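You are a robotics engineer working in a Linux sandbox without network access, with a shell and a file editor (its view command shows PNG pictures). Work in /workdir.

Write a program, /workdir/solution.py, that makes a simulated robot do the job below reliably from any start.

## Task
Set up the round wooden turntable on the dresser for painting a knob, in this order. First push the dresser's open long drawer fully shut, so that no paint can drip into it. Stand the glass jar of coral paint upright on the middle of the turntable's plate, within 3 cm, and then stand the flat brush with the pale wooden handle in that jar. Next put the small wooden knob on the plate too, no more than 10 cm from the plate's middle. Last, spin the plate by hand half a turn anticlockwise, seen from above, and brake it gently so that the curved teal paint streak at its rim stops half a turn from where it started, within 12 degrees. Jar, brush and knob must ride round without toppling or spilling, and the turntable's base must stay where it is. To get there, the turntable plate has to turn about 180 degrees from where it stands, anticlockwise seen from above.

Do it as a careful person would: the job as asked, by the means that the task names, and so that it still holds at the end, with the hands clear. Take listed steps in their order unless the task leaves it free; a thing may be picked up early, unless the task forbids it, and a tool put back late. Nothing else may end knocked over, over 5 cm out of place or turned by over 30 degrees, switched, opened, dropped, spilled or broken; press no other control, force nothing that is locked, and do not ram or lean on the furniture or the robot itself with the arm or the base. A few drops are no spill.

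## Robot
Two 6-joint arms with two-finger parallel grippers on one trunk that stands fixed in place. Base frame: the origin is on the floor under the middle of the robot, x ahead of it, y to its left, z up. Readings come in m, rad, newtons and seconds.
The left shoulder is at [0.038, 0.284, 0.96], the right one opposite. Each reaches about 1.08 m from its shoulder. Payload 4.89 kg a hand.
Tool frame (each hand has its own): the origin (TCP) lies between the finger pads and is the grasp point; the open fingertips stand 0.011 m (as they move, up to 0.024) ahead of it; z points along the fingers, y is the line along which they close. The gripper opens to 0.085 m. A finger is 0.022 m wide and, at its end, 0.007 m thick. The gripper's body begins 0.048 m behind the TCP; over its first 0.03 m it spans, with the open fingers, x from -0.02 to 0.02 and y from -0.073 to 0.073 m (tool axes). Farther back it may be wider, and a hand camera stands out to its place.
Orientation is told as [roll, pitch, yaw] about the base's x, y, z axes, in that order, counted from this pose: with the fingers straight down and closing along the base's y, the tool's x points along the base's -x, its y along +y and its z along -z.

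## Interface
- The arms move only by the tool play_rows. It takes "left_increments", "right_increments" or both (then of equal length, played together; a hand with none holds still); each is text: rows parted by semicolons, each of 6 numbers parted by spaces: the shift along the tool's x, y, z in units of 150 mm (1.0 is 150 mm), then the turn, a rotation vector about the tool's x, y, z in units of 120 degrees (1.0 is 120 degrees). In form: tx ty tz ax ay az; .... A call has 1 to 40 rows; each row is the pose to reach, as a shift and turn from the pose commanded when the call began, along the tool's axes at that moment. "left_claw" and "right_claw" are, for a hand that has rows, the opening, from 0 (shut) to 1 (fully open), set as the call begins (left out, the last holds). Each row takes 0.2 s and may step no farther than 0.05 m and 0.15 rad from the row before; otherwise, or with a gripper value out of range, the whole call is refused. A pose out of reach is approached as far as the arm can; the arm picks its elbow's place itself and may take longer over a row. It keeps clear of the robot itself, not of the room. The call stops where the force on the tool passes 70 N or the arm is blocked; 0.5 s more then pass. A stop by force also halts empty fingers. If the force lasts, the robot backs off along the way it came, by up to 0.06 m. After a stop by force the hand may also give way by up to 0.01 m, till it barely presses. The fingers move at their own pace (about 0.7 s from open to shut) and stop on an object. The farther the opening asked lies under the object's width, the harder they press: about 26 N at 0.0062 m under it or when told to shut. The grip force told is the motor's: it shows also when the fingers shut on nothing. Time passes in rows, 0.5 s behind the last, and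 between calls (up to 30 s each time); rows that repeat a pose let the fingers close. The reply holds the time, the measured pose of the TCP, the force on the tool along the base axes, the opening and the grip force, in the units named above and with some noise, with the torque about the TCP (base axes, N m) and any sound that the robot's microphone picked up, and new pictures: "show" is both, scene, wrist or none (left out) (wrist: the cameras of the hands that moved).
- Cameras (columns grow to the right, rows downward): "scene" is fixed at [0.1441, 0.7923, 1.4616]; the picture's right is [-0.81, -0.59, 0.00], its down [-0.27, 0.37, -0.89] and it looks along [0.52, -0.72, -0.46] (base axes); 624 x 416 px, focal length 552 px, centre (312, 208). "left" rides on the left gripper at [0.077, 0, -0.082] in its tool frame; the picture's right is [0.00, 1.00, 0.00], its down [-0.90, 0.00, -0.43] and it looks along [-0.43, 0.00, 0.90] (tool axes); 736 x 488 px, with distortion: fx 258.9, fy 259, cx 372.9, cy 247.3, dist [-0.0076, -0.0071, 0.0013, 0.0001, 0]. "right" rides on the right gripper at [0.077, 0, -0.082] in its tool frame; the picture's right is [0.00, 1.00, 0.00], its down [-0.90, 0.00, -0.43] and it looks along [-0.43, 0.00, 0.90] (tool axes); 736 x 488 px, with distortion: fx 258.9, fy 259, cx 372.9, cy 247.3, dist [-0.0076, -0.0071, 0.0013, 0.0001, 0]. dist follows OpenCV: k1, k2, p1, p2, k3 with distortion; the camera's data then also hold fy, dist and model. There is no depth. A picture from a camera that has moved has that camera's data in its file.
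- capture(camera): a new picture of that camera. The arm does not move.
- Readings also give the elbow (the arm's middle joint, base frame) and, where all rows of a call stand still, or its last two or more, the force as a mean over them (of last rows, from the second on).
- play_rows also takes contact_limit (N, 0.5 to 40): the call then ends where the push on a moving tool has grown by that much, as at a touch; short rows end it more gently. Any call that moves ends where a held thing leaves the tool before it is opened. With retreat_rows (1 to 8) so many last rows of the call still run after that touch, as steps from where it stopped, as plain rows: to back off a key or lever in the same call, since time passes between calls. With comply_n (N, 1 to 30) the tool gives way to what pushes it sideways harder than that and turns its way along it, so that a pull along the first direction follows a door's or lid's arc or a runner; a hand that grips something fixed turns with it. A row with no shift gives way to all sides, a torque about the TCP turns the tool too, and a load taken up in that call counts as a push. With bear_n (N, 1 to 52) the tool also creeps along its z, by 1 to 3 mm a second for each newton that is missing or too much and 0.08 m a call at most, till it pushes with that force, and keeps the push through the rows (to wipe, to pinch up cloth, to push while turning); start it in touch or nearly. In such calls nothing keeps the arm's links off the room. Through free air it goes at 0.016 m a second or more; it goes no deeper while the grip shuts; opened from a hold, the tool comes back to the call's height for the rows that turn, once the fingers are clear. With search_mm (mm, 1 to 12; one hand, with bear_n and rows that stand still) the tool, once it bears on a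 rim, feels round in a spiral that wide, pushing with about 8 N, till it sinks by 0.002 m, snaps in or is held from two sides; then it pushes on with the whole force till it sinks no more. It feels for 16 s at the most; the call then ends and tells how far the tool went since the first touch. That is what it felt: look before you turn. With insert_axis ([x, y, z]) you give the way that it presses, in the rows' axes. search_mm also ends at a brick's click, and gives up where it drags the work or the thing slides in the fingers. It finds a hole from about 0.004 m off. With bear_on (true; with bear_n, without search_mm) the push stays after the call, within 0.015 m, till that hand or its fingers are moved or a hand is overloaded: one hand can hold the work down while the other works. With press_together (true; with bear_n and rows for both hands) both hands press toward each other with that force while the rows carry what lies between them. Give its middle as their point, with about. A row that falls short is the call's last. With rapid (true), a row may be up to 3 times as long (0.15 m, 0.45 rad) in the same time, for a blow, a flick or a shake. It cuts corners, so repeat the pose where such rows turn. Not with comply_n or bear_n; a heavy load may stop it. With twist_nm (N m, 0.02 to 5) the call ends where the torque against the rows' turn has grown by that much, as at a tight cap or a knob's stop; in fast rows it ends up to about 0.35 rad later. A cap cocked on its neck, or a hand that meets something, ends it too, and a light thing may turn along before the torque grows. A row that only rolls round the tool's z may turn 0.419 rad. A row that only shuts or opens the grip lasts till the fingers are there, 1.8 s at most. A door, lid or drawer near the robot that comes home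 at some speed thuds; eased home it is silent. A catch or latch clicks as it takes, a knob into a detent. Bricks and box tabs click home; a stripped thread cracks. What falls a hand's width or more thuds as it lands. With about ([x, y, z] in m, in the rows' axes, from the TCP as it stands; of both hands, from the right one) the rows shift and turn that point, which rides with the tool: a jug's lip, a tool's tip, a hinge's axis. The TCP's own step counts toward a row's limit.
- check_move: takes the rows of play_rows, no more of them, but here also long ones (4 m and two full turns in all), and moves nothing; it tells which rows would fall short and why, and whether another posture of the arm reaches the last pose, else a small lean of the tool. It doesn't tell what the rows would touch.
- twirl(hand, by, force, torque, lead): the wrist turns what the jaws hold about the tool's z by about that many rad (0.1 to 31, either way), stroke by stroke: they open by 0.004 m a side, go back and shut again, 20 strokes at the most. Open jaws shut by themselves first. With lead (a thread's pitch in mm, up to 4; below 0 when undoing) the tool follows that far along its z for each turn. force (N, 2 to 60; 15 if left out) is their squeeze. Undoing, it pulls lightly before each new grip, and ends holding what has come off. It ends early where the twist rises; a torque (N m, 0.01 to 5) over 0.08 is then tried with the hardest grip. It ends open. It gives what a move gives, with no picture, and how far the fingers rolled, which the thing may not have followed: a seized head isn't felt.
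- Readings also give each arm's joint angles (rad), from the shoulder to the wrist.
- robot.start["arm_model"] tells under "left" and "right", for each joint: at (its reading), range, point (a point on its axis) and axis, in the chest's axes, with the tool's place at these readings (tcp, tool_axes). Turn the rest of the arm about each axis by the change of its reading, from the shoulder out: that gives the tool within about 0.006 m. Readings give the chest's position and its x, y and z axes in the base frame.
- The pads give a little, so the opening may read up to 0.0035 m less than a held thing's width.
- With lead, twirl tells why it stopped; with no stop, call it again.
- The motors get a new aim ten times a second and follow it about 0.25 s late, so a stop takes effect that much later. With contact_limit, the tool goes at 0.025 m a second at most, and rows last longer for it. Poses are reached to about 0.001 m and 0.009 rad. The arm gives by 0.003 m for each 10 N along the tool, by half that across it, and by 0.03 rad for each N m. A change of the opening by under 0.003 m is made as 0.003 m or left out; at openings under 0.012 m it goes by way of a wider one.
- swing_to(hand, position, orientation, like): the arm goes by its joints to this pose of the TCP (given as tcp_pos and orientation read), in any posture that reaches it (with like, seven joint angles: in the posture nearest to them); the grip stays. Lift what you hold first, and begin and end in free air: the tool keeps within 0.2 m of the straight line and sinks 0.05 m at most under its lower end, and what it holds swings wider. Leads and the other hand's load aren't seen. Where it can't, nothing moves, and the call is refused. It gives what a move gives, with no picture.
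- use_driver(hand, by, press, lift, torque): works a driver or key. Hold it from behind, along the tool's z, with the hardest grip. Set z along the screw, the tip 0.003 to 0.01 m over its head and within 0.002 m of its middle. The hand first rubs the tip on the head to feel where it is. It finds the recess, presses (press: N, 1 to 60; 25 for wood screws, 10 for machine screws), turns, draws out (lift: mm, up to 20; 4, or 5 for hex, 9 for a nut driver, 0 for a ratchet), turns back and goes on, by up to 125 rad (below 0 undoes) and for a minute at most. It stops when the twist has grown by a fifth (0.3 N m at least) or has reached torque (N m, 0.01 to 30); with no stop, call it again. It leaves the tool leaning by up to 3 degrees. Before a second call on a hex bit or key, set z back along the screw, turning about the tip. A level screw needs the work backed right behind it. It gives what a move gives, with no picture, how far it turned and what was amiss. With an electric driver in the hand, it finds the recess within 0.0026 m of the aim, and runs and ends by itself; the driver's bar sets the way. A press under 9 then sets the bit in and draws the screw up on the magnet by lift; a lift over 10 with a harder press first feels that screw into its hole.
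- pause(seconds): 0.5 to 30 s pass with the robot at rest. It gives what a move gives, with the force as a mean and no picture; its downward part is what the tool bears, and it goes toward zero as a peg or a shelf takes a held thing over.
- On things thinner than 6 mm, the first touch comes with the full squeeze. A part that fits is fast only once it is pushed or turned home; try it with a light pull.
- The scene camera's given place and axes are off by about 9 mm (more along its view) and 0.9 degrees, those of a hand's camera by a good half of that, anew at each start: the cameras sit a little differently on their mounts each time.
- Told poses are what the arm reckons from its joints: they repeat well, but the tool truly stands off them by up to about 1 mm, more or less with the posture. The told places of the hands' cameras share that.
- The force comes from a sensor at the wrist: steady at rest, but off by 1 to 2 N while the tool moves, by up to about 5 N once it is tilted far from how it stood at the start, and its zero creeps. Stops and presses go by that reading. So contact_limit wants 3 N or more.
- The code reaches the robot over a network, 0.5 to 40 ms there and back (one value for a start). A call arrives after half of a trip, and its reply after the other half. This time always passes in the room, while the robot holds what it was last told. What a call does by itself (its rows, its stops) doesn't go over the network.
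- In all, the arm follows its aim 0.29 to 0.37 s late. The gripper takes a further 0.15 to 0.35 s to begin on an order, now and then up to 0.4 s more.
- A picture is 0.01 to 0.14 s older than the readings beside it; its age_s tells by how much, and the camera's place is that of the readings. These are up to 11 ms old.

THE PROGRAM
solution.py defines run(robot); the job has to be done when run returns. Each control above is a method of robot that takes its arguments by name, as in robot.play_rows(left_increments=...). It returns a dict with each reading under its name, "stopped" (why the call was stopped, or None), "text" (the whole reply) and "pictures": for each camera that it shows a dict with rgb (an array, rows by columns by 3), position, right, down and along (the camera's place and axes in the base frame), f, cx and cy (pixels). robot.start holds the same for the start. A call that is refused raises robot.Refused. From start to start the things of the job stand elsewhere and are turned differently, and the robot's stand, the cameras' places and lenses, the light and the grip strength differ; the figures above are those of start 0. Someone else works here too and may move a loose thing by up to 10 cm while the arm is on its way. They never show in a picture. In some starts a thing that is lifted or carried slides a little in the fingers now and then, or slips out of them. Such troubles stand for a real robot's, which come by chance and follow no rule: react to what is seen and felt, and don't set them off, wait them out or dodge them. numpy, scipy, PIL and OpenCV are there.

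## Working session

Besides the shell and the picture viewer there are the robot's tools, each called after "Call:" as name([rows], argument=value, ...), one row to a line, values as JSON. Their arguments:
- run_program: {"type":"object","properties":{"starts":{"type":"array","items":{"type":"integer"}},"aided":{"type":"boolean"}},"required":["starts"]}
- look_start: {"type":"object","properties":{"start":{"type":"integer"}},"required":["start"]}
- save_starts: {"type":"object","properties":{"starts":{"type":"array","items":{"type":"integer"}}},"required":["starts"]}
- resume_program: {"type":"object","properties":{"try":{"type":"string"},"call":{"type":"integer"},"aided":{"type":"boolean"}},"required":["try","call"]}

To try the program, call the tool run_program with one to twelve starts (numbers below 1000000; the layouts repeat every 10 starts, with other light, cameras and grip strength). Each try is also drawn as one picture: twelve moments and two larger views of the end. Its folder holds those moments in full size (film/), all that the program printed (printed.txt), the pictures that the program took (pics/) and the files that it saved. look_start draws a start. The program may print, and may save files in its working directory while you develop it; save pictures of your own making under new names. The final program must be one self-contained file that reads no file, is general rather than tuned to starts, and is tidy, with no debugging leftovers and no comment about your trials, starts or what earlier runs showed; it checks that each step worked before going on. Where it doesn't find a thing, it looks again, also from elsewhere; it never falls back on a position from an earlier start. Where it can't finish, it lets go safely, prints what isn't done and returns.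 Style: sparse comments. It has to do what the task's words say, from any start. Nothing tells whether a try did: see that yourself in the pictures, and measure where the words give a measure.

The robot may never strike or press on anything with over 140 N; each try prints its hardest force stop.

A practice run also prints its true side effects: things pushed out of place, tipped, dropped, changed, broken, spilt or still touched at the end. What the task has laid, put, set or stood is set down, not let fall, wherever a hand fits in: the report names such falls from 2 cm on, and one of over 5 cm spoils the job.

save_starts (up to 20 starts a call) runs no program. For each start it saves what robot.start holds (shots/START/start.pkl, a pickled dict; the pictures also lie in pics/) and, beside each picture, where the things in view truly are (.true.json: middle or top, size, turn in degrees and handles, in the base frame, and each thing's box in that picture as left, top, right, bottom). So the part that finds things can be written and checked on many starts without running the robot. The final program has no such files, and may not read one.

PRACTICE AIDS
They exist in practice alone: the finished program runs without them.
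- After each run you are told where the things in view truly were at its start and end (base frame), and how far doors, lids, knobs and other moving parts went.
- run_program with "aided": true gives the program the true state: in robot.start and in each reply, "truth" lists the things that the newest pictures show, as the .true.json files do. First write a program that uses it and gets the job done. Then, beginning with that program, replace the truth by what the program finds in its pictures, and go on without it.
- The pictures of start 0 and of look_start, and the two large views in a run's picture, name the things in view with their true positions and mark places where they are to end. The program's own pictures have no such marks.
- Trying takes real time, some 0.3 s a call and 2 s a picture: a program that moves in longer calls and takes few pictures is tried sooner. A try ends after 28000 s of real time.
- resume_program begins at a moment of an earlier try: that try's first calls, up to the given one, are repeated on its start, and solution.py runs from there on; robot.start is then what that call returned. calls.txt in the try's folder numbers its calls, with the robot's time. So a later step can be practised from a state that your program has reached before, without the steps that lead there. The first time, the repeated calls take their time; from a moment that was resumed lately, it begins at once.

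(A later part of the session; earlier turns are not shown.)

```bash
cd /workdir/dev && ls && wc -l p*.py && cat p4_plan.py
```

```text
build.py
e1.py
e2.py
e3.py
mont.py
p1_base.py
p2_cam.py
p3_see.py
p4_plan.py
p5_grip.py
p6_job.py
sub.py
t1.py
t10.py
t11.py
t12.py
t13.py
t14.py
t15.py
t16.py
t17.py
t18.py
t19.py
t5.py
t6.py
t7.py
t8.py
t9.py
t_cal.py
t_col.py
t_common.py
t_kin.py
t_mc.py
t_o.py
t_plan.py
t_see.py
tr.sh
x_debug.py
x_grip.py
x_hand.py
x_inject.py
x_inject2.py
  171 p1_base.py
  203 p2_cam.py
  441 p3_see.py
  248 p4_plan.py
  139 p5_grip.py
  665 p6_job.py
 1867 total


# ---------------------------------------------------------------- keeping clear

def box(frame, low, high):
    back, middle, half = inverse(frame), np.add(low, high) / 2, np.subtract(high, low) / 2

    def distance(points):
        d = np.abs(apply(back, points) - middle) - half
        return np.linalg.norm(np.maximum(d, 0), axis=1) + np.minimum(d.max(1), 0)
    return distance


def post(foot, radius, height):
    def distance(points):
        out = np.linalg.norm(points[:, :2] - foot[:2], axis=1) - radius
        up = np.abs(points[:, 2] - foot[2] - height / 2) - height / 2
        return np.hypot(np.maximum(out, 0), np.maximum(up, 0)) + np.minimum(np.maximum(out, up), 0)
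    return distance


def beads(balls):
    return lambda points: (cdist(points, balls[:, :3]) - balls[:, 3]).min(1)


def carried(T, balls):
    return np.column_stack([apply(T, balls[:, :3]), balls[:, 3]])


def chain(a, b, radius, count):
    return np.column_stack([np.linspace(a, b, count), np.full(count, radius)])


# Bodies as rows of x, y, z and radius.
BALLS = {
    "jar": np.array([[*p, 0.004] for p in round_shape((0.038, 0.004), (0.038, 0.04), (0.038, 0.081), count=16)]),
    "knob": np.array([[0, 0, 0.019, 0.017], [0, 0, 0.010, 0.010]]),
    "brush": np.vstack([chain((-0.099, 0, 0), (0.0, 0, 0), 0.008, 9)]
                       + [chain((0.02, y, 0), (0.099, y, 0), 0.008, 7) for y in (-0.012, 0.012)]),
}
PALM = np.array([(0, 0, -0.068, 0.022), (0, 0, -0.105, 0.044), (0, 0, -0.135, 0.044),
                 (0.084, 0, -0.095, 0.035), (0.055, 0, -0.122, 0.022)])


@functools.lru_cache(None)
def finger_balls(opening):
    tip, y = tip_ahead(opening), opening / 2
    side = [(x * wide, y + out, tip - back, r) for x in (-1, 1) for wide, out, back, r in
            ((0.008, 0.0045, 0.003, 0.003), (0.008, 0.005, 0.014, 0.004), (0.007, 0.009, 0.025, 0.006),
             (0.005, 0.014, 0.037, 0.009), (0.005, 0.022, 0.051, 0.009))]
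    side += [(0, y + 0.015, -0.042, 0.018), (0, 0.03 + 0.6 * y, -0.063, 0.022)]
    return np.vstack([side, np.multiply(side, (1, -1, 1, 1))])


def arm_balls(arm):
    """For each joint from the shoulder's lift on, the link that it moves."""
    p, n, z = arm.point, arm.axis[1], arm.tcp[:3, 2]
    upper_end = p[2] + n * ((p[1] - p[2]) @ n)
    return {1: np.vstack([chain((p[1] + upper_end) / 2, upper_end, 0.062, 4), [[*upper_end, 0.08]]]),
            2: np.vstack([[[*p[2], 0.075]], chain(p[2], p[3], 0.052, 8)]),
            3: chain(p[3] - 0.025 * unit(p[4] - p[3]), p[4], 0.057, 4),
            4: chain(p[4] - 0.015 * unit(arm.wrist - p[4]), arm.wrist, 0.057, 3),
            5: chain(arm.wrist - 0.025 * z, arm.wrist + 0.08 * z, 0.054, 3)}


class Planner:
    """Checks poses and paths of one hand, with its opening and load, against a set of solids."""

    def __init__(self, hand, solids, opening, load=np.zeros((0, 4))):
        self.hand, self.solids = hand, solids
        self.front = np.vstack([finger_balls(opening), load])

    def room(self, T, touching=(), q=None):
        """Least clearance at T, or -1 out of reach. Fingers and load may meet the solids named in touching."""
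        q = self.hand.reach(T) if q is None else q
        if q is None:
            return -1.0
        balls, n = np.vstack([carried(T, self.front), carried(T, PALM), self.hand.balls(q)]), len(self.front)
        return min((solid(balls[:, :3]) - balls[:, 3])[n if name in touching else 0:].min()
                   for name, solid in self.solids.items())

    def line(self, path, touching=(), wanted=0.0):
        """Least clearance along straight moves through path; gives up once it is under wanted."""
        least, before = 1.0, None
        for T in [path[0], *resample(path, 0.015, 0.1)]:
            q = self.hand.reach(T)
            if q is None or (before is not None and np.abs(q - before).max() > 0.5):
                return -1.0
            least, before = min(least, self.room(T, touching, q)), q
            if least < wanted:
                break
        return least

    def clears(self, path, under, growth=0.1):
        """Whether a load that is lifted off the solids named in under gets along path with a growing margin."""
        first = self.room(path[0], under) - 0.003
        return self.line(path, under, -0.04) > -0.04 and all(
            self.room(T, under) >= min(0.015, first + growth * gap(path[0], T)[0]) for T in resample(path, 0.012, 0.1))

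    def route(self, start, goal):
        """Poses of a free way from start to goal by the joints, or None."""
        hand, arm = self.hand, self.hand.arm
        first, last = arm.solve(start, arm.rest), hand.reach(goal)
        if first is None or last is None:
            return None
        at_first, at_last = self.room(start, q=first) - 0.003, self.room(goal) - 0.003

        def raised(T, up, back):
            return shifted(T, Z * up - back * heading(hand.toward(T[:3, 3])))

        def free(q):
            T = arm.forward(q)
            wanted = min(0.025, at_first + 0.2 * gap(T, start)[0], at_last + 0.2 * gap(T, goal)[0])
            return self.room(T, q=q) >= wanted

        ways = [[]]
        for by in ((0.05, 0.02), (0.12, 0.05), (0.2, 0.16)):
            ways += [[raised(start, *by)], [raised(goal, *by)], [raised(start, *by), raised(goal, *by)]]
        ways += [[hand.home], [raised(start, 0.12, 0.05), hand.home, raised(goal, 0.12, 0.05)]]
        for way in ways:
            stops = [first, *map(hand.reach, way), last]
            if any(q is None for q in stops):
                continue
            qs = [q for a, b in zip(stops, stops[1:])
                  for q in np.linspace(a, b, int(np.abs(b - a).max() / 0.05) + 2)[1:]]
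            if all(map(free, qs)):
                return [*map(arm.forward, qs[:-1]), goal]
        return None


# ---------------------------------------------------------------- hands

class Hand:
    """Moves one arm and keeps track of the pose it was last told."""

    def __init__(self, name, robot, readings, mounts):
        self.name, self.robot, self.readings, self.mounts = name, robot, readings, mounts
        chest = pose(Rotation.from_matrix(np.array(readings["chest axes"]).T).as_matrix(), readings["chest position"])
        self.arm = Arm(readings["arm_model"][name], chest)
        self.links = arm_balls(self.arm)
        self.side = 1 if name == "left" else -1
        self.home = tool((0.44, 0.38 * self.side, 1.3), deg(-35) * self.side, deg(20))
        self.aim, self.opening = self.tcp, 0.085
        self.holds, self.grip = None, None

    def read(self, key):
        return np.array(self.readings[f"{self.name}_{key}"])

    @property
    def tcp(self):
        R = Rotation.from_euler("xyz", self.read("orientation")).as_matrix()
        return pose(R @ FINGERS_DOWN, self.read("tcp_pos"))

    @property
    def joints(self):
        return self.read("joint angles")[Arm.REAL]

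    def toward(self, p):
        """The heading in which the fingers best lean to reach p."""
        return bearing(np.asarray(p) - self.arm.base) + deg(10) * self.side

    def reach(self, T):
        """Joint angles for T that keep away from the stretched elbow and the flat wrist."""
        q = self.arm.solve(T, self.arm.rest)
        return q if q is not None and q[2] > 0.24 and 0.3 < abs(q[4]) < 2.8 else None

    def balls(self, q):
        frames = self.arm.frames(q)
        return np.vstack([carried(frames[k], balls) for k, balls in self.links.items()])

    def covers(self):
        """Point sets that enclose the gripper."""
        y = float(self.read("opening")) / 2
        boxes = [(0.012, y + 0.011, -0.01, 0.026), (0.016, y + 0.035, -0.09, -0.01), (0.045, 0.045, -0.25, -0.07)]
        return [apply(self.aim, list(itertools.product((-x, x), (-y, y), z))) for x, y, *z in boxes]

    def body(self, T):
        q = self.arm.solve(T, self.arm.rest)
        gripper = carried(T, np.vstack([PALM, finger_balls(self.opening)]))
        return np.vstack([self.balls(self.joints if q is None else q), gripper])

    def rows(self, poses):
        steps = [inverse(self.aim) @ T for T in poses]
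        rows = [(*S[:3, 3] / 0.15, *rotvec(S[:3, :3]) / deg(120)) for S in steps]
        return "; ".join(" ".join(f"{v:.5f}" for v in row) for row in rows)

    def note(self, poses, stopped):
        """Update the aim after a call with these rows."""
        if not stopped:
            self.aim = poses[-1]
        elif "row's line" in stopped:
            here = self.tcp
            self.aim = min(resample([self.aim, *poses], 0.0004, 0.004), key=lambda T: np.dot(gap(T, here), (1, 0.02)))
        else:
            self.aim = self.tcp

    def play(self, poses, opening=None, **options):
        """Play poses as rows; returns why the arm stopped early, or None."""
        if opening is not None:
            self.opening = opening
            options[f"{self.name}_claw"] = opening / 0.085
        for i in range(0, len(poses), 40):
            part = poses[i:i + 40]
            reply = self.robot.play_rows(**{f"{self.name}_increments": self.rows(part)}, **options)
            self.readings.update(reply)
            self.note(part, reply["stopped"])
            if DEBUG: print("     .", self.name[0], reply["time"], self.tcp[:3, 3], self.read("contact_force"), self.read("opening"), (reply["stopped"] or "")[:75], reply.get("sound") or "")
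            if self.holds and ("left the tool" in (reply["stopped"] or "") or self.read("opening") < 0.002):
                raise Trouble(f"the {self.holds} slipped out of the fingers")
            if reply["stopped"]:
                return reply["stopped"]
        return None

    def move(self, *path, step=0.04, opening=None, ease=False):
        """Move through free air."""
        self.settle(self.play(resample([self.aim, *path], step, 3.5 * step, ease), opening))

    def settle(self, stopped):
        off, turned = gap(self.aim, self.tcp)
        if stopped or off > 0.02 or turned > 0.1:
            self.play(resample([self.aim, self.tcp], 0.04, 0.12))
            raise Trouble(f"the {self.name} arm didn't get to its place ({stopped or 'out of reach'})")
        if off > 0.002 or turned > 0.012:
            self.aim = self.tcp

    def feel(self, *path, force=4, step=0.002):
        """Move along path until something is touched; returns whether it was."""
        return self.play(resample([self.aim, *path], step, 0.03), contact_limit=force) is not None

    def set_fingers(self, opening):
        self.play([self.aim], opening)
        return float(self.read("opening"))

    def look(self):
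        reply = self.robot.capture(camera=self.name)
        if DEBUG: record(self, reply)
        return View(self.name, reply["pictures"][self.name], self.mounts, float(self.read("opening")))


def move_together(hands, goals):
    count = max(len(resample([h.aim, g], 0.04, 0.12)) for h, g in zip(hands, goals))
    paths = [resample([h.aim, g], 0.04, 0.12, count=count) for h, g in zip(hands, goals)]
    reply = hands[0].robot.play_rows(**{f"{h.name}_increments": h.rows(p) for h, p in zip(hands, paths)})
    hands[0].readings.update(reply)
    for h, p in zip(hands, paths):
        h.note(p, reply["stopped"])
    for h in hands:
        h.settle(reply["stopped"])
```

```bash
cd /workdir/dev && cat p5_grip.py
```

```text
# ---------------------------------------------------------------- ways to grip and to set down

# cost: how unwelcome the choice is; width: what the shut fingers should read; rise: the offset from
# which the open fingers come in.
Grip = collections.namedtuple("Grip", "cost pose width opening rise")
# legs lead from the grip to a pose over the place where the thing is set; away leads off from there.
Plan = collections.namedtuple("Plan", "cost hand grip place legs away")
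# Degrees by which the fingers may lean, and by which they may turn from the arm's own heading.
TILTS, SWINGS = (10, 20, 30, 38, 45), (0, -25, 25, -50, 50, -80, 80)


def finger_drop(R, opening):
    """How far the lowest corner of the fingertips lies under the TCP."""
    return -tip_ahead(opening) * R[2, 2] + 0.011 * abs(R[2, 0]) + (opening / 2 + 0.004) * abs(R[2, 1])


def grip_at(point, R, width, lowest):
    """Tool pose with the pads at point and the fingertips reaching down to the height lowest."""
    z = lowest + finger_drop(R, width)
    ahead = min((z - point[2]) / -R[2, 2], 0.016)
    return pose(R, [*(point[:2] - ahead * R[:2, 2]), z])


def jar_grips(hand, place):
    """The jar is as wide as the gripper opens, so it is pinched by its wall."""
    foot = place[:3, 3]
    for tilt, swing, side in itertools.product(TILTS, SWINGS, (1, -1)):
        yaw = hand.toward(foot) + deg(swing)
        wall = foot + side * 0.038 * heading(yaw + math.pi / 2) + Z * (JAR_HEIGHT - 0.016)
        G = grip_at(wall, tool(foot, yaw, deg(tilt))[:3, :3], 0.005, foot[2] + JAR_HEIGHT - 0.033)
        yield Grip(tilt / 30 + abs(swing) / 80, G, 0.006, 0.030, Z * 0.048)


def knob_grips(hand, place):
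    """The fingers close across the head; at need a lying knob is also taken askew to its axis."""
    head, spot = apply(place, Z * 0.021), spot_under("knob", place)
    ways = [(abs(swing) / 80, head, hand.toward(head) + deg(swing)) for swing in (*SWINGS, -110, 110)]
    if abs(place[2, 2]) < 0.7:
        middle = np.array([*spot[:2], head[2]])
        ways = [(1.5 * (a % 180 > 0), middle if a % 180 else head, bearing(place[:3, 2]) + deg(a))
                for a in range(0, 360, 30)]
    for (cost, point, yaw), tilt, roll, opening in itertools.product(ways, (1, *TILTS), (0, math.pi), (0.06, 0.046)):
        G = grip_at(point, tool(point, yaw, deg(tilt), roll)[:3, :3], 0.033, spot[2] + 0.003)
        yield Grip(cost + abs(tilt - 20) / 30 + (opening < 0.05) + roll / 6, G, 0.033, opening, Z * 0.045)


def brush_grips(place):
    """The fingers close across handle or ferrule, at stations given by x, width and cost."""
    stations = ((-0.045, 0.025, 0.0), (-0.02, 0.023, 0.2), (0.035, 0.036, 0.6), (0.052, 0.036, 0.8),
                (-0.085, 0.023, 1.2))
    for (x, width, cost), tilt, roll, spare in itertools.product(
            stations, (12, 0, 23, -12, 33, -23, 42, -33, -42), (0, math.pi), (0.022, 0.012)):
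        R, point = place[:3, :3] @ tool((0, 0, 0), 0, deg(tilt), roll)[:3, :3], apply(place, x * X)
        G = grip_at(point, R, width, point[2] - BRUSH_THICK / 2 + 0.002)
        cost += abs(tilt - 10) / 50 + 0.5 * (spare < 0.02) + roll / 15
        yield Grip(cost, G, width, width + spare, 0.035 * R[:, 2] / R[2, 2])


GRIPS = {"jar": jar_grips, "knob": knob_grips, "brush": lambda _, place: brush_grips(place)}


def approach(grip):
    """Poses from which the hand looks at the thing, first from farther off, and the grip itself."""
    near = shifted(grip.pose, grip.rise)
    return [shifted(near, -0.075 * near[:3, 2] - 0.025 * X), near, grip.pose]


def grip_room(planners, grips):
    """The most clearance that one of these grips leaves on its way in to a thing on the top."""
    return max(min(p.room(G, ("top",)) for G in approach(grip)) for p in planners for grip in grips)


def tightness(room):
    """Cost of a small clearance."""
    return math.inf if room < 0.002 else max(0.0, 0.03 / (room + 0.008) - 0.8)


def round_places(name, hand, place, grip, spots, tilt=0.0):
    """Places on the spots, each with its cost, at which a round thing's axis has about the given tilt."""
    closing, axis = grip.pose[:3, 1], place[:3, 2]
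    tilted = lambda R: abs((R @ axis)[2] - math.cos(tilt)) < 0.05
    ways = [np.eye(3)] if tilted(np.eye(3)) and tilt else [
        turn(closing, wrap(wanted - angle_about(closing, Z, axis))) for wanted in {tilt, -tilt}]
    for R in filter(tilted, ways):
        fingers = R @ grip.pose[:3, 2]
        if fingers[2] > -0.6:
            continue
        for (cost, spot), swing in itertools.product(spots, (*SWINGS, -110, 110, -145, 145, 180)):
            by = wrap(hand.toward(spot) + deg(swing) - bearing(fingers))
            yield cost + abs(swing) / 160 + abs(by) / 4, resting(name, turn(Z, by) @ R @ place[:3, :3], spot)


def brush_places(hand, jar):
    """The brush leans away from the gripper, so that it comes to rest on the rim and not in the palm."""
    for lean, swing in itertools.product((31, 24), range(-165, 181, 15)):
        azimuth = hand.toward(jar) + deg(swing)
        place = shifted(leaning_brush(jar, azimuth, deg(lean)), -0.004 * heading(azimuth))
        yield abs(lean - 31) / 10 + abs(swing) / 180, place


def descent(name, place):
    """Poses by which a thing comes down to just over its place; the brush enters the jar in the middle."""
    if not is_standing_brush(name, place):
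        return [shifted(place, Z * 0.02), shifted(place, Z * 0.012)]
    inward = -0.018 * heading(bearing(place[:3, 0]))
    return [shifted(place, by) for by in (inward + Z * (JAR_HEIGHT + 0.03), inward + Z * 0.053, Z * 0.012)]


def lifts(start, outward):
    """Ways up from start: straight, or after drawing the thing out from under the plate's rim."""
    yield [shifted(start, Z * 0.045)]
    for by in (0.015, 0.025):
        yield [shifted(start, outward * by + Z * 0.002), shifted(start, outward * (by + 0.005) + Z * 0.045)]


def level_paths(start, goal):
    """Ways from start to over goal that keep a thing upright and low: along, up and across."""
    low, over = shifted(start, Z * 0.012), shifted(goal, Z * 0.02)
    at = lambda s, z: shifted(blend(low, over, s), Z * (z - blend(low, over, s)[2, 3]))
    for up, flat in [*((0.02, s) for s in np.linspace(0.84, 0, 15)), (0.06, 0), (0.11, 0)]:
        height = max(goal[2, 3], start[2, 3]) + up
        yield [[low, at(flat, low[2, 3])], [at(flat, height)], [at(1, height), over]]


def brush_pushes(place):
    """Level pushes on the lying brush: the point of contact, its way and the poses the brush slides through."""
    contacts = [((-BRUSH_HALF, 0, 0), X), ((BRUSH_HALF, 0, 0), -X)]
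    contacts += [((x, side * half, 0), -side * Y) for side in (1, -1)
                 for x, half in ((-0.09, 0.011), (-0.02, 0.012), (0.05, 0.018), (0.09, 0.02))]
    for (contact, inward), slant in itertools.product(contacts, (0, -0.5, 0.5)):
        step, slide = 0.01 * heading(bearing(place[:3, :3] @ inward) + slant), [place]
        for count in range(1, 9):
            lever = slide[-1][:3, :3] @ contact
            angle = cross(lever, step)[2] / (lever @ lever + BRUSH_HALF ** 2 / 3)
            slide.append(pose(turn(Z, angle) @ slide[-1][:3, :3], slide[-1][:3, 3] + step - cross(Z * angle, lever)))
            if count in (3, 5, 8):
                yield apply(place, contact), count * step, slide[:]
```

```bash
cd /workdir/dev && cat p6_job.py
```

```text
# ---------------------------------------------------------------- the job

# Poses of the left hand for looking over the dresser: place, yaw, tilt and roll. The right one mirrors them.
SURVEY = [((0.44, 0.25, 1.24), 0, 20, 0), ((0.62, 0.20, 1.16), 20, 5, 0), ((0.70, 0.28, 1.17), 0, 15, 55),
          ((0.80, 0.22, 1.20), 0, 25, 0), ((0.58, 0.30, 1.10), -15, 50, 0)]
SECOND_SURVEY = [((0.52, 0.42, 1.22), -10, 10, 0), ((0.72, 0.40, 1.20), -30, 15, 0), ((0.74, 0.22, 1.24), 0, 15, -40),
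                 ((0.40, 0.20, 1.15), 0, 5, 0)]
THINGS = ("jar", "brush", "knob")


def survey_pose(hand, place, yaw, tilt, roll):
    return tool(np.multiply(place, (1, hand.side, 1)), deg(yaw) * hand.side, deg(tilt), deg(roll) * hand.side)


class Scene:
    """What is known of the dresser and the things on it."""

    def __init__(self):
        self.top = self.plate = self.drawer = self.marks = None
        self.places, self.clutter = {}, np.zeros((0, 4))

    def make_out(self, views, z):
        """Find the dresser, whose top lies at height z, and all on it; returns whether nothing is missing."""
        self.places, self.clutter, self.top = {}, np.zeros((0, 4)), find_top(views, z)
        self.plate = find_plate(views, self.top) if self.top else None
        if self.plate is None:
            return False
        self.drawer, self.marks = find_drawer(views, self.top), paint_marks(views, self.plate)
        found = self.locate("jar", views) and self.locate("brush", views)
        self.clutter = find_clutter(views, self.top, self.covers())
        return found and self.locate("knob", views, KNOB_ATTITUDES[:1]) and self.drawer is not None

    def covers(self, *without):
        """Point sets of the things that may hide others."""
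        things = {name: apply(T, POINTS[name]) for name, T in self.places.items()}
        things["plate"] = PLATE[0][0] + self.plate
        return [points for name, points in things.items() if name not in without]

    def support(self, name, place):
        """Names of the solids on which a thing rests."""
        if spot_under(name, place)[2] > self.plate[2] - 0.008:
            return ("plate",)
        return ("top", "plate") if name == "brush" and place[2, 3] > self.top.z + 0.014 else ("top",)

    def note(self, name, found):
        """Keep the pose at which a thing was found, or forget its place; returns whether it was found."""
        if DEBUG: compare(name, found)
        self.places.pop(name, None)
        if found is not None:
            self.places[name] = found
        return found is not None

    def fit(self, name, rough, views, attitudes=None):
        """Pose of a thing near a rough one, or None. The knob keeps its attitude unless others are given."""
        covers = self.covers(name, *self.support(name, rough))
        if name == "jar":
            return fit_jar(rough, views, self.covers(name, "brush", "plate"))
        if name == "knob":
            same = [(bearing(rough[:3, 2]), math.acos(np.clip(rough[2, 2], -1, 1)))]
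            return fit_knob([spot_under(name, rough)], views, covers, attitudes or same)
        if is_standing_brush(name, rough):
            return find_brush_in_jar(views, self.places["jar"][:3, 3], covers)
        return fit_brush(rough, views, covers, self.plate)

    def confirm(self, name, views):
        return self.note(name, self.fit(name, self.places[name], views))

    def rough_places(self, name, views):
        """Poses at which a thing seems to be, on the top or on the plate."""
        grid = self.top.grid(0.003)
        apart, on_plate = grid.distance(self.plate), self.covers(name, "plate")
        on_top = (self.top.inset(grid.xy) > 0.008) & (apart > PLATE_RADIUS - 0.02)
        cluttered = cKDTree(self.clutter[:, :2]).query(grid.xy, distance_upper_bound=0.02)[0] < 0.018
        levels = [(0.4, self.top.z, on_top & ~cluttered, self.covers(name))]
        if name == "brush":
            levels.append((0.55, self.top.z, on_top & cluttered, self.covers(name)))
            levels.append((0.4, self.top.z + PLATE_RISE / 2, np.abs(apart - PLATE_RADIUS) < BRUSH_HALF, on_plate))
        if name != "knob":
            levels.append((0.4, self.plate[2], apart < PLATE_RADIUS, on_plate))
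        if name == "brush" and self.in_place("jar"):
            yield leaning_brush(self.places["jar"][:3, 3], 0, deg(30))
        spot = {"jar": spot_jar, "brush": spot_brush, "knob": spot_knob}[name]
        finds = [(*spot(views, grid, *level), least) for least, *level in levels]
        for rough, score, least in sorted(finds, key=lambda find: -find[1]):
            if DEBUG: print("   spot", name, rough[:3, 3], score)
            if score > least:
                yield rough
        if name == "knob":
            yield from (pose(p=spot) for spot in knob_spots_on_plate(views, self.plate, on_plate))

    def locate(self, name, views, attitudes=KNOB_ATTITUDES):
        fits = (self.fit(name, rough, views, attitudes) for rough in self.rough_places(name, views))
        return self.note(name, next((T for T in fits if T is not None), None))

    def on_plate(self, name):
        return name in self.places and self.support(name, self.places[name]) == ("plate",)

    def in_place(self, name):
        if not self.on_plate(name):
            return False
        T = self.places[name]
        if name == "brush":
            return is_standing_brush(name, T)
        off = np.linalg.norm(T[:2, 3] - self.plate[:2])
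        return off < 0.024 if name == "jar" else off < 0.094 and T[2, 2] > 0.9

    def spun(self, T, angle):
        return pose(p=self.plate) @ pose(turn(Z, angle)) @ pose(p=-self.plate) @ T

    def spun_places(self, angle):
        return {name: self.spun(T, angle) for name, T in self.places.items()}

    def solids(self, *without, places=None):
        frame, depth, side = self.top.frame, self.top.depth, self.top.width / 2
        solids = {
            "top": box(frame, (0, -side, -0.04), (depth, side, 0)),
            "front": box(frame, (0.012, -side, -1), (depth, side, -0.04)),
            "wall": box(frame, (depth, -3, -1), (depth + 1, 3, 2)),
            "side table": box(frame, (-0.3, -3, -1), (depth, -side - 0.01, 0.1)),
            "stand": box(np.eye(4), (-1, -0.6, 0), (0.17, 0.6, 0.8)),
            "plate": post(self.plate - Z * PLATE_THICK, PLATE_RADIUS, PLATE_THICK),
            "base": post(self.plate - Z * PLATE_RISE, 0.11, PLATE_RISE - PLATE_THICK),
        }
        if self.drawer is not None:
            solids["drawer"] = box(frame, (self.drawer[0] - 0.035, -side, -1), (0, side, self.drawer[1]))
        if len(self.clutter):
            solids["clutter"] = beads(self.clutter)
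        for name, T in (places or self.places).items():
            solids[name] = post(T[:3, 3], JAR_RADIUS, JAR_HEIGHT) if name == "jar" else beads(carried(T, BALLS[name]))
        return {name: solid for name, solid in solids.items() if name not in without}

    def clearances(self, name, places):
        """For each of the places, how far a thing's core there is from the top's edges and from each solid."""
        body = np.vstack([apply(T, BALLS[name][:, :3]) for T in places])
        distances = [f(body) for f in (self.top.inset, *self.solids(name, "top", "front").values())]
        return np.reshape(distances, (len(distances), len(places), -1)).min(2).T

    def free_places(self, name, places, margin):
        return [T for T in places if self.clearances(name, [T]).min() > margin]

    def exposure(self, places):
        """Cost of carrying a thing through these poses: by their length, and more so near the top's edges."""
        points = np.array([T[:3, 3] for T in resample(places, 0.012, 0.042)])
        margin = self.top.inset(points) - 0.15 * (points[:, 2] - self.top.z)
        return np.sum(0.003 + 0.05 * ramp(margin, 0.07, 0))

    def outward(self, name, place):
        """The level direction that leads a thing away from the plate's rim."""
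        return heading(bearing(min(apply(place, BALLS[name][:, :3]) - self.plate, key=np.linalg.norm)))


class Job:
    def __init__(self, robot):
        readings, self.mounts = dict(robot.start), {name: np.eye(4) for name in HANDS}
        self.hands = [Hand(name, robot, readings, self.mounts) for name in HANDS]
        self.scene, self.tried = Scene(), []
        if DEBUG: JOB.append(self)

    # ---- getting about

    def other(self, hand):
        return self.hands[hand is self.hands[0]]

    def solids(self, hand, *without, places=None, parked=True):
        """What this hand has to keep clear of; the other hand counts as parked or as where it is."""
        other = self.other(hand)
        body = other.body(other.home if parked else other.aim)
        return {**self.scene.solids(*without, places=places), "other": beads(body + (0, 0, 0, 0.025))}

    def try_travel(self, hand, goal, opening=0.085):
        if max(gap(hand.aim, goal)) < 0.003 and opening == hand.opening:
            return True
        way = Planner(hand, self.solids(hand, parked=False), max(opening, hand.opening)).route(hand.aim, goal)
        if way is not None:
            hand.move(*way, opening=opening)
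        return way is not None

    def travel(self, hand, goal, opening=0.085):
        if not self.try_travel(hand, goal, opening):
            raise Trouble(f"the {hand.name} arm finds no free way")

    def clear_for(self, hand):
        """Get the other hand out of the way."""
        other = self.other(hand)
        if not self.try_travel(other, other.home):
            self.travel(hand, hand.home)
            self.travel(other, other.home)

    # ---- looking

    def survey(self):
        """Calibrate the hand cameras and find the dresser and what is on it."""
        views = []
        for poses in (SURVEY, SECOND_SURVEY + SURVEY, SURVEY):
            for p in poses:
                move_together(self.hands, [survey_pose(h, *p) for h in self.hands])
                views += [h.look() for h in self.hands]
            move_together(self.hands, [h.home for h in self.hands])
            z = calibrate(views[-2 * len(poses):], self.mounts)
            if z and self.scene.make_out(views[-2 * len(poses):], z):
                return
        raise Trouble("the dresser with its open drawer and the things on it can't be made out")

    def watch(self, hands, point, distances=(0.36, 0.44, 0.52), askew=lambda sight: 0):
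        """A picture of point by one of the given idle hands; askew rates the direction in which it looks."""
        options = []
        for hand, swing, tilt, distance in itertools.product(hands, range(-90, 91, 15), (20, 5), distances):
            T = tool(point, hand.toward(point) + deg(swing - 25 * hand.side), deg(tilt))
            sight = T[:3, :3] @ CAMERA[:3, 2]
            cost = askew(sight) + abs(swing) / 120 + (20 - tilt) / 40 + 3 * distance
            options.append((cost, hand, shifted(T, -T[:3, :3] @ CAMERA[:3, 3] - distance * sight)))
        planners = {hand: Planner(hand, self.solids(hand, parked=False), 0.085) for hand in hands}
        for _, hand, T in sorted(options, key=lambda o: o[0]):
            if planners[hand].room(T) > 0.04 and self.try_travel(hand, T):
                break
        return hand.look()

    def inspect(self):
        """Pictures of the turntable from both sides."""
        return [self.watch([hand], self.scene.plate + Z * 0.04) for hand in self.hands]

    def tour(self):
        """Look from ever more places; yields all the pictures so far."""
        views = self.inspect()
        yield views
        for p in SURVEY[1:4] + SECOND_SURVEY:
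            views += [hand.look() for hand in self.hands if self.try_travel(hand, survey_pose(hand, *p))]
            yield views

    def examine_knob(self):
        """Tell from close pictures whether the knob is there and how it stands or lies."""
        scene, views = self.scene, []
        head = spot_under("knob", scene.places["knob"]) + Z * 0.02
        solids = scene.solids("knob", "top", "front", "base", *scene.support("knob", scene.places["knob"])).values()

        def askew(sight):
            room = min(solid(head + np.linspace(0.025, -0.2, 16)[:, None] * sight).min() for solid in solids)
            return 2 * ramp(room, 0.025, 0) + sum(2 * ramp(unit(head - v.eye) @ sight, 0.7, 1) for v in views)

        for _ in range(3):
            views.append(self.watch(self.hands, head, (0.22, 0.28, 0.36), askew))
        return scene.note("knob", scene.fit("knob", scene.places["knob"], views, KNOB_ATTITUDES))

    def search(self, name):
        for views in self.tour():
            if self.scene.locate(name, views) and (name != "knob" or self.examine_knob()):
                return
        raise Trouble(f"the {name} is nowhere to be seen")

    def review(self):
        """Check the turntable, and jar and brush where they have been set on it."""
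        scene, views = self.scene, self.inspect()
        plate = find_plate(views, scene.top)
        if DEBUG: print("  plate", plate is not None and (plate - scene.plate) * 1000)
        if plate is not None and np.linalg.norm(plate - scene.plate) > 0.008:
            scene.plate = plate
        for name in ("jar", "brush"):
            if scene.on_plate(name) and not scene.confirm(name, views):
                break

    # ---- planning how to move a thing

    def handy_brush_places(self):
        """Places on the top where the brush lies free and one of the hands can grip it with ease."""
        scene, found = self.scene, []
        planners = [Planner(hand, self.solids(hand, "brush"), 0.047) for hand in self.hands]
        spots = scene.top.grid(0.03).points(scene.top.z + BRUSH_THICK / 2).reshape(-1, 3)
        places = [pose(turn(Z, deg(yaw)), spot) for spot in spots for yaw in range(0, 360, 20)]
        for T in scene.free_places("brush", places, 0.023):
            way = np.dot(gap(scene.places["brush"], T), (2, 0.3)) + ramp(scene.top.inset(T[:3, 3]), 0.11, 0.03)
            for grip in itertools.islice(brush_grips(T), 0, 16, 2):
                room = grip_room(planners, [grip])
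                if room > 0.012:
                    found.append((way + grip.cost + tightness(room), T))
                    break
        return sorted(found, key=lambda f: f[0])[:700]

    def targets(self, name):
        """Functions that list places for a gripped thing: first those of the job, then such on the top
        from which a new grip can be taken."""
        scene = self.scene
        if name == "brush":
            balanced = lambda place, grip: abs((inverse(place) @ grip.pose)[0, 3] + 0.03) < 0.035
            jar = scene.places["jar"][:3, 3]
            yield lambda hand, place, grip: brush_places(hand, jar) if balanced(place, grip) else []
            handy = self.handy_brush_places()
            yield lambda *_: handy
            return

        def on_plate(hand):
            near = bearing(hand.arm.base - scene.plate)
            ring = [(abs(a) / 120, scene.plate + 0.078 * heading(near + deg(a))) for a in range(-120, 121, 30)]
< truncated lines 295-360 >
...asier to grip, or None."""
        scene, options = self.scene, []
        planners = [Planner(hand, self.solids(hand, "brush"), 0.047) for hand in self.hands]
        for contact, way, slide in brush_pushes(scene.places["brush"]):
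            now, *later = scene.clearances("brush", slide)
            if np.all(later > np.minimum(now - 0.002, 0.01)):
                room = grip_room(planners, list(brush_grips(slide[-1]))[::4])
                options.append((0.05 * np.linalg.norm(way) - min(room, 0.02), contact, way))
        fingers = [(hand, Planner(hand, self.solids(hand), 0), Planner(hand, self.solids(hand, "brush"), 0))
                   for hand in self.hands]
        for (_, contact, way), tilt, swing, (hand, coming, pushing) in itertools.product(
                sorted(options, key=lambda o: o[0]), (10, 25, 40), (*SWINGS, -110, 110), fingers):
            R = tool(contact, hand.toward(contact) + deg(swing), deg(tilt))[:3, :3]
            behind = contact - 0.022 * unit(way) - tip_ahead(0) * R[:, 2]
            first = pose(R, [*behind[:2], scene.top.z + 0.003 + finger_drop(R, 0)])
            last = shifted(first, way + 0.01 * unit(way))
            path = [first @ pose(p=-0.06 * Z), first, last, shifted(last @ pose(p=-0.06 * Z), -0.01 * unit(way))]
            if coming.line(path[1::-1], ("top",), 0.003) >= 0.003 and pushing.line(path[1:], ("top",), 0.003) >= 0.003:
                return hand, path
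        return None

    # ---- moving a thing

    def nudge_brush(self, hand, path):
        over, first, last, away = path
        if DEBUG: print("  NUDGE", hand.name, first[:3, 3], last[:3, 3])
        self.clear_for(hand)
        self.travel(hand, over, 0)
        del self.scene.places["brush"]
        if hand.feel(first, force=5, step=0.004):
            away = over
        else:
            hand.feel(last, force=6, step=0.004)
        hand.move(away, step=0.015)

    def recheck(self, name, plan, targets):
        """Look at the thing: the plan made to fit its place, or None where it has moved or gone."""
        before = self.scene.places[name]
        if not self.scene.confirm(name, [plan.hand.look()]):
            return None
        now = self.scene.places[name]
        shift, turned = gap(before, now)
        if shift > 0.012 or turned > 0.3:
            return None
        return self.complete(name, plan.hand, plan.grip._replace(pose=now @ inverse(before) @ plan.grip.pose), targets)

    def pick(self, name, plan, targets):
        """Grip the thing; returns the plan as corrected by looking, or None where that failed."""
        hand, far = plan.hand, approach(plan.grip)[0]
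        self.clear_for(hand)
        self.travel(hand, far, plan.grip.opening)
        plan = self.recheck(name, plan, targets)
        if plan is None:
            return None
        hand.move(approach(plan.grip)[1], step=0.025)
        plan = self.recheck(name, plan, targets)
        if plan is not None and self.close_on(name, plan):
            return plan
        hand.move(far, step=0.025)
        return None

    def close_on(self, name, plan):
        hand, grip = plan.hand, plan.grip
        near = approach(grip)[1]
        hand.move(near, step=0.02)
        touched = hand.feel(grip.pose, force=5, step=0.004)
        place = self.scene.places.pop(name)
        if not touched or gap(hand.aim, grip.pose)[0] < 0.004:
            if touched:
                hand.move(shifted(hand.aim, Z * 0.003))
            if max(0.002, grip.width - 0.007) < hand.set_fingers(0) < grip.width + 0.007:
                hand.holds, hand.grip = name, inverse(place) @ hand.aim
                return True
            hand.set_fingers(grip.opening)
        hand.move(near, step=0.015)
        return False

    def brush_has_swung(self, hand):
        """Look at the held brush from the side, and note how it now sits in the fingers."""
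        scene, expected, closing = self.scene, hand.aim @ inverse(hand.grip), unit(hand.aim[:3, 1] * (1, 1, 0))
        askew = lambda sight: 2 - 3 * abs(sight @ closing)
        view = self.watch([self.other(hand)], apply(expected, 0.03 * X), askew=askew)
        self.clear_for(hand)
        seen = find_brush_in_hand(hand.aim, hand.grip, [view], hand.covers() + scene.covers("plate"))
        if DEBUG: compare("brush", seen)
        if seen is None or gap(*(T @ pose(p=BRUSH_HALF * X) for T in (seen, expected)))[0] < 0.01:
            return False
        hand.grip = inverse(seen) @ hand.aim
        return True

    def lower(self, plan):
        """Bring the held thing down till it touches; back up again where that comes too early."""
        hand = plan.hand
        at, (over, *down) = plan.place @ hand.grip, [T @ hand.grip for T in descent(hand.holds, plan.place)]
        hand.move(over, step=0.02)
        if not hand.feel(*down, step=0.005):
            hand.feel(shifted(at, -Z * 0.02))
        if DEBUG: print("  set down", hand.holds, (hand.aim[:3, 3] - at[:3, 3]) * 1000)
        if hand.aim[2, 3] - at[2, 3] > 0.04:
            hand.move(over, step=0.01)
            return False
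        return True

    def put(self, plan, targets):
        """Carry the held thing to its place, set it down by touch and let go."""
        hand, name = plan.hand, plan.hand.holds
        for _ in range(4):
            for leg in plan.legs:
                hand.move(*leg, step=0.018, ease=True)
            if not (is_standing_brush(name, plan.place) and self.brush_has_swung(hand)) and self.lower(plan):
                self.scene.places[name], hand.holds = plan.place, None
                hand.set_fingers(plan.grip.opening)
                hand.move(*plan.away, step=0.02, ease=True)
                return
            plan = self.onward(name, hand.aim @ inverse(hand.grip), hand, plan.grip._replace(pose=hand.aim), targets)
            if DEBUG: describe(name, plan)
            if plan is None:
                break
        raise Trouble(f"the {name} doesn't go to its place")

    def let_go(self, hand):
        """Lower what the hand may still hold until it rests on something, open the fingers and lift them off."""
        name, hand.holds, width = hand.holds, None, float(hand.read("opening"))
        if name is None:
            return
        if width > 0.002:
            hand.feel(shifted(hand.aim, Z * (self.scene.top.z - hand.aim[2, 3])), step=0.005)
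        hand.set_fingers(min(width + 0.022, 0.085))
        hand.move(shifted(hand.aim, Z * 0.05), step=0.015)

    def fetch(self, name):
        """One attempt at getting a thing to its place, or nearer to that."""
        for targets in self.targets(name):
            plan = self.plan(name, targets)
            if DEBUG: describe(name, plan)
            if plan is not None:
                break
        nudge = name == "brush" and (plan is None or plan.cost > 4.5) and self.plan_nudge()
        if nudge:
            return self.nudge_brush(*nudge)
        if plan is None:
            raise Trouble(f"the {name} is out of reach")
        self.tried.append(plan.grip.pose)
        plan = self.pick(name, plan, targets)
        if plan is not None:
            self.put(plan, targets)
            if name == "knob":
                self.examine_knob()
            if "plate" in self.scene.support(name, plan.place):
                self.review()

    def arrange(self, *names):
        """Get these things to their places, in this order."""
        for _ in range(16):
            missing = [name for name in THINGS if name not in self.scene.places]
            astray = [name for name in names if not self.scene.in_place(name)]
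            if missing:
                self.search(missing[0])
            elif not astray:
                return
            else:
                try:
                    self.fetch(astray[0])
                except Trouble as trouble:
                    print(f"Trying again: {trouble}.")
                    self.scene.places.pop(astray[0], None)
                    for hand in self.hands:
                        self.let_go(hand)
        raise Trouble(f"the {(astray or missing)[0]} can't be got to its place")

    # ---- the drawer

    def at_drawer(self, x, y, yaw, first_tilt):
        """Tool pose with the shut fingertips at x and y in the top's frame, level with the drawer's front."""
        front, height = self.scene.drawer
        tilt = np.interp(x, (front - 0.04, 0), (first_tilt, deg(38)))
        return self.scene.top.frame @ tool((x, y, height - 0.05), yaw, tilt) @ pose(p=(0, 0, -tip_ahead(0)))

    def plan_push(self):
        options = []
        for hand, y, yaw, tilt in itertools.product(self.hands, (0.02, 0.08, -0.06), (0, 25, -25), (38, 30, 22, 16)):
            way = (y * hand.side, -deg(yaw) * hand.side, deg(tilt))
            before = self.at_drawer(self.scene.drawer[0] - 0.07, *way)
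            path = [shifted(before, Z * 0.45), before, *(self.at_drawer(x, *way) for x in (-0.07, -0.035, 0, 0.02))]
            room = Planner(hand, self.solids(hand, "drawer"), 0).line(path, ("front",))
            cost = tightness(room - 0.005) + abs(y) + abs(yaw) / 100 + (38 - tilt) / 50 + 0.2 * (min(y, yaw) < 0)
            options.append((cost, hand, way, path[0], before))
        best = min(options, key=lambda o: o[0])
        if DEBUG: print("  drawer", self.scene.drawer, best[0], best[1].name, best[2])
        if best[0] == math.inf:
            raise Trouble("the drawer is out of reach")
        return best[1:]

    def push_drawer(self):
        """Push the drawer in, the last part in small steps; returns whether it came up against its stop."""
        hand, way, above, before = self.plan_push()
        tip = lambda x: self.at_drawer(x, *way)
        reached = lambda: apply(inverse(self.scene.top.frame) @ hand.tcp, [0, 0, tip_ahead(0)])[0]
        self.travel(hand, above, 0)
        hand.move(before)
        stopped = hand.play([tip(x) for x in np.arange(0.004, self.scene.drawer[0] - 0.07, -0.007)[::-1]])
        lag, home = 0.004 - reached(), False
        for x in np.arange(0.007, 0.07, 0.003):
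            if stopped or home:
                break
            stopped = hand.play([tip(x)])
            home = x - reached() > lag + 0.004
        home = home and reached() > -0.003
        if DEBUG: print("  drawer pushed", reached(), lag, hand.read("contact_force"))
        hand.move(tip(min(reached(), 0) - 0.03), before, step=0.02)
        hand.move(above, opening=0.085)
        return home

    def shut_drawer(self):
        for _ in range(3):
            if self.push_drawer() and find_drawer([hand.look() for hand in self.hands], self.scene.top) is None:
                self.scene.drawer = None
                return
        raise Trouble("the drawer doesn't shut")

    # ---- the spin

    def stroke(self, angle):
        """Lead the plate round by a fingertip that rides on it, easing in and out."""
        scene, angles, options = self.scene, np.linspace(0, angle, int(abs(angle) / 0.25) + 2), []
        for hand in self.hands:
            planners = [Planner(hand, self.solids(hand, places=scene.spun_places(a)), 0) for a in angles]
            for swing, tilt in itertools.product(range(-90, 91, 15), (10, 20)):
                a = bearing(hand.arm.base - scene.plate) - angle / 2 + deg(swing)
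                T = tool(scene.plate + 0.125 * heading(a), a + math.pi, deg(tilt)) @ pose(p=(0, 0, -tip_ahead(0)))
                room = min(p.room(scene.spun(T, b), ("plate",)) for p, b in zip(planners, angles))
                options.append((tightness(room - 0.005) + abs(swing) / 150 + tilt / 50, hand, T))
        cost, hand, T = min(options, key=lambda o: o[0])
        if DEBUG: print("  stroke", math.degrees(angle), cost, hand.name, T[:3, 3])
        if cost == math.inf:
            if abs(angle) < deg(30):
                raise Trouble("no finger can reach the plate")
            return self.stroke(angle / 2)
        self.clear_for(hand)
        self.travel(hand, shifted(T @ pose(p=(0, 0, -0.05)), Z * 0.02), 0)
        hand.move(shifted(T, Z * 0.014), step=0.02)
        if not hand.feel(shifted(T, -Z * 0.008)):
            raise Trouble("the finger doesn't meet the plate")
        start = hand.aim
        hand.play([start] * 3, bear_n=6)
        s = np.linspace(0, 1, int(np.clip(abs(angle) * 16, 6, 38)) + 1)[1:]
        hand.play([scene.spun(start, angle * v) for v in [*(s * s * (3 - 2 * s)), 1, 1]], bear_n=6)
        scene.places = scene.spun_places(angle)
        hand.move(shifted(hand.aim, Z * 0.015), step=0.005)
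        hand.move(shifted(hand.aim @ pose(p=(0, 0, -0.05)), Z * 0.01), step=0.02)
        return angle

    def angle_turned(self):
        """How far the paint streak has gone round since the start."""
        scene = self.scene
        for views in self.tour():
            turned = turned_since(scene.marks, paint_marks(views, scene.plate, scene.covers("plate")))
            if turned is not None:
                return wrap(turned - deg(120)) + deg(120)
        raise Trouble("the paint streak can't be made out")

    def spin_plate(self):
        turned = self.angle_turned()
        for _ in range(6):
            expected = turned + self.stroke(math.pi - turned)
            turned = self.angle_turned()
            if DEBUG: print("  turned", math.degrees(turned))
            self.scene.places = self.scene.spun_places(turned - expected)
            if abs(turned - math.pi) < deg(5):
                return
        raise Trouble("the streak doesn't stop half a turn on")

    def check_load(self):
        self.examine_knob()
        self.review()
        for name in THINGS:
            if not self.scene.in_place(name):
                self.search(name)
            if not self.scene.in_place(name):
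                raise Trouble(f"the {name} hasn't kept its place")

    def withdraw(self, refused):
        """Set down whatever is still held and take both hands away."""
        for hand in self.hands * 2 if self.scene.plate is not None else []:
            with contextlib.suppress(Trouble, refused):
                self.let_go(hand)
                self.travel(hand, hand.home)


def run(robot):
    job = Job(robot)
    steps = [("look over the dresser", job.survey),
             ("shut the drawer", job.shut_drawer),
             ("stand the jar on the plate", lambda: job.arrange("jar")),
             ("stand the brush in the jar", lambda: job.arrange("jar", "brush")),
             ("put the knob on the plate", lambda: job.arrange("jar", "brush", "knob")),
             ("spin the plate half a turn", job.spin_plate),
             ("see that jar, brush and knob still stand", job.check_load)]
    try:
        while steps:
            steps[0][1]()
            print("Done:", steps.pop(0)[0])
    except (Trouble, robot.Refused) as trouble:
        if DEBUG: import traceback; traceback.print_exc(file=_out)
        print(f"Stopped: {trouble}. Not done: {'; '.join(name for name, _ in steps)}.")
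    job.withdraw(robot.Refused)
```

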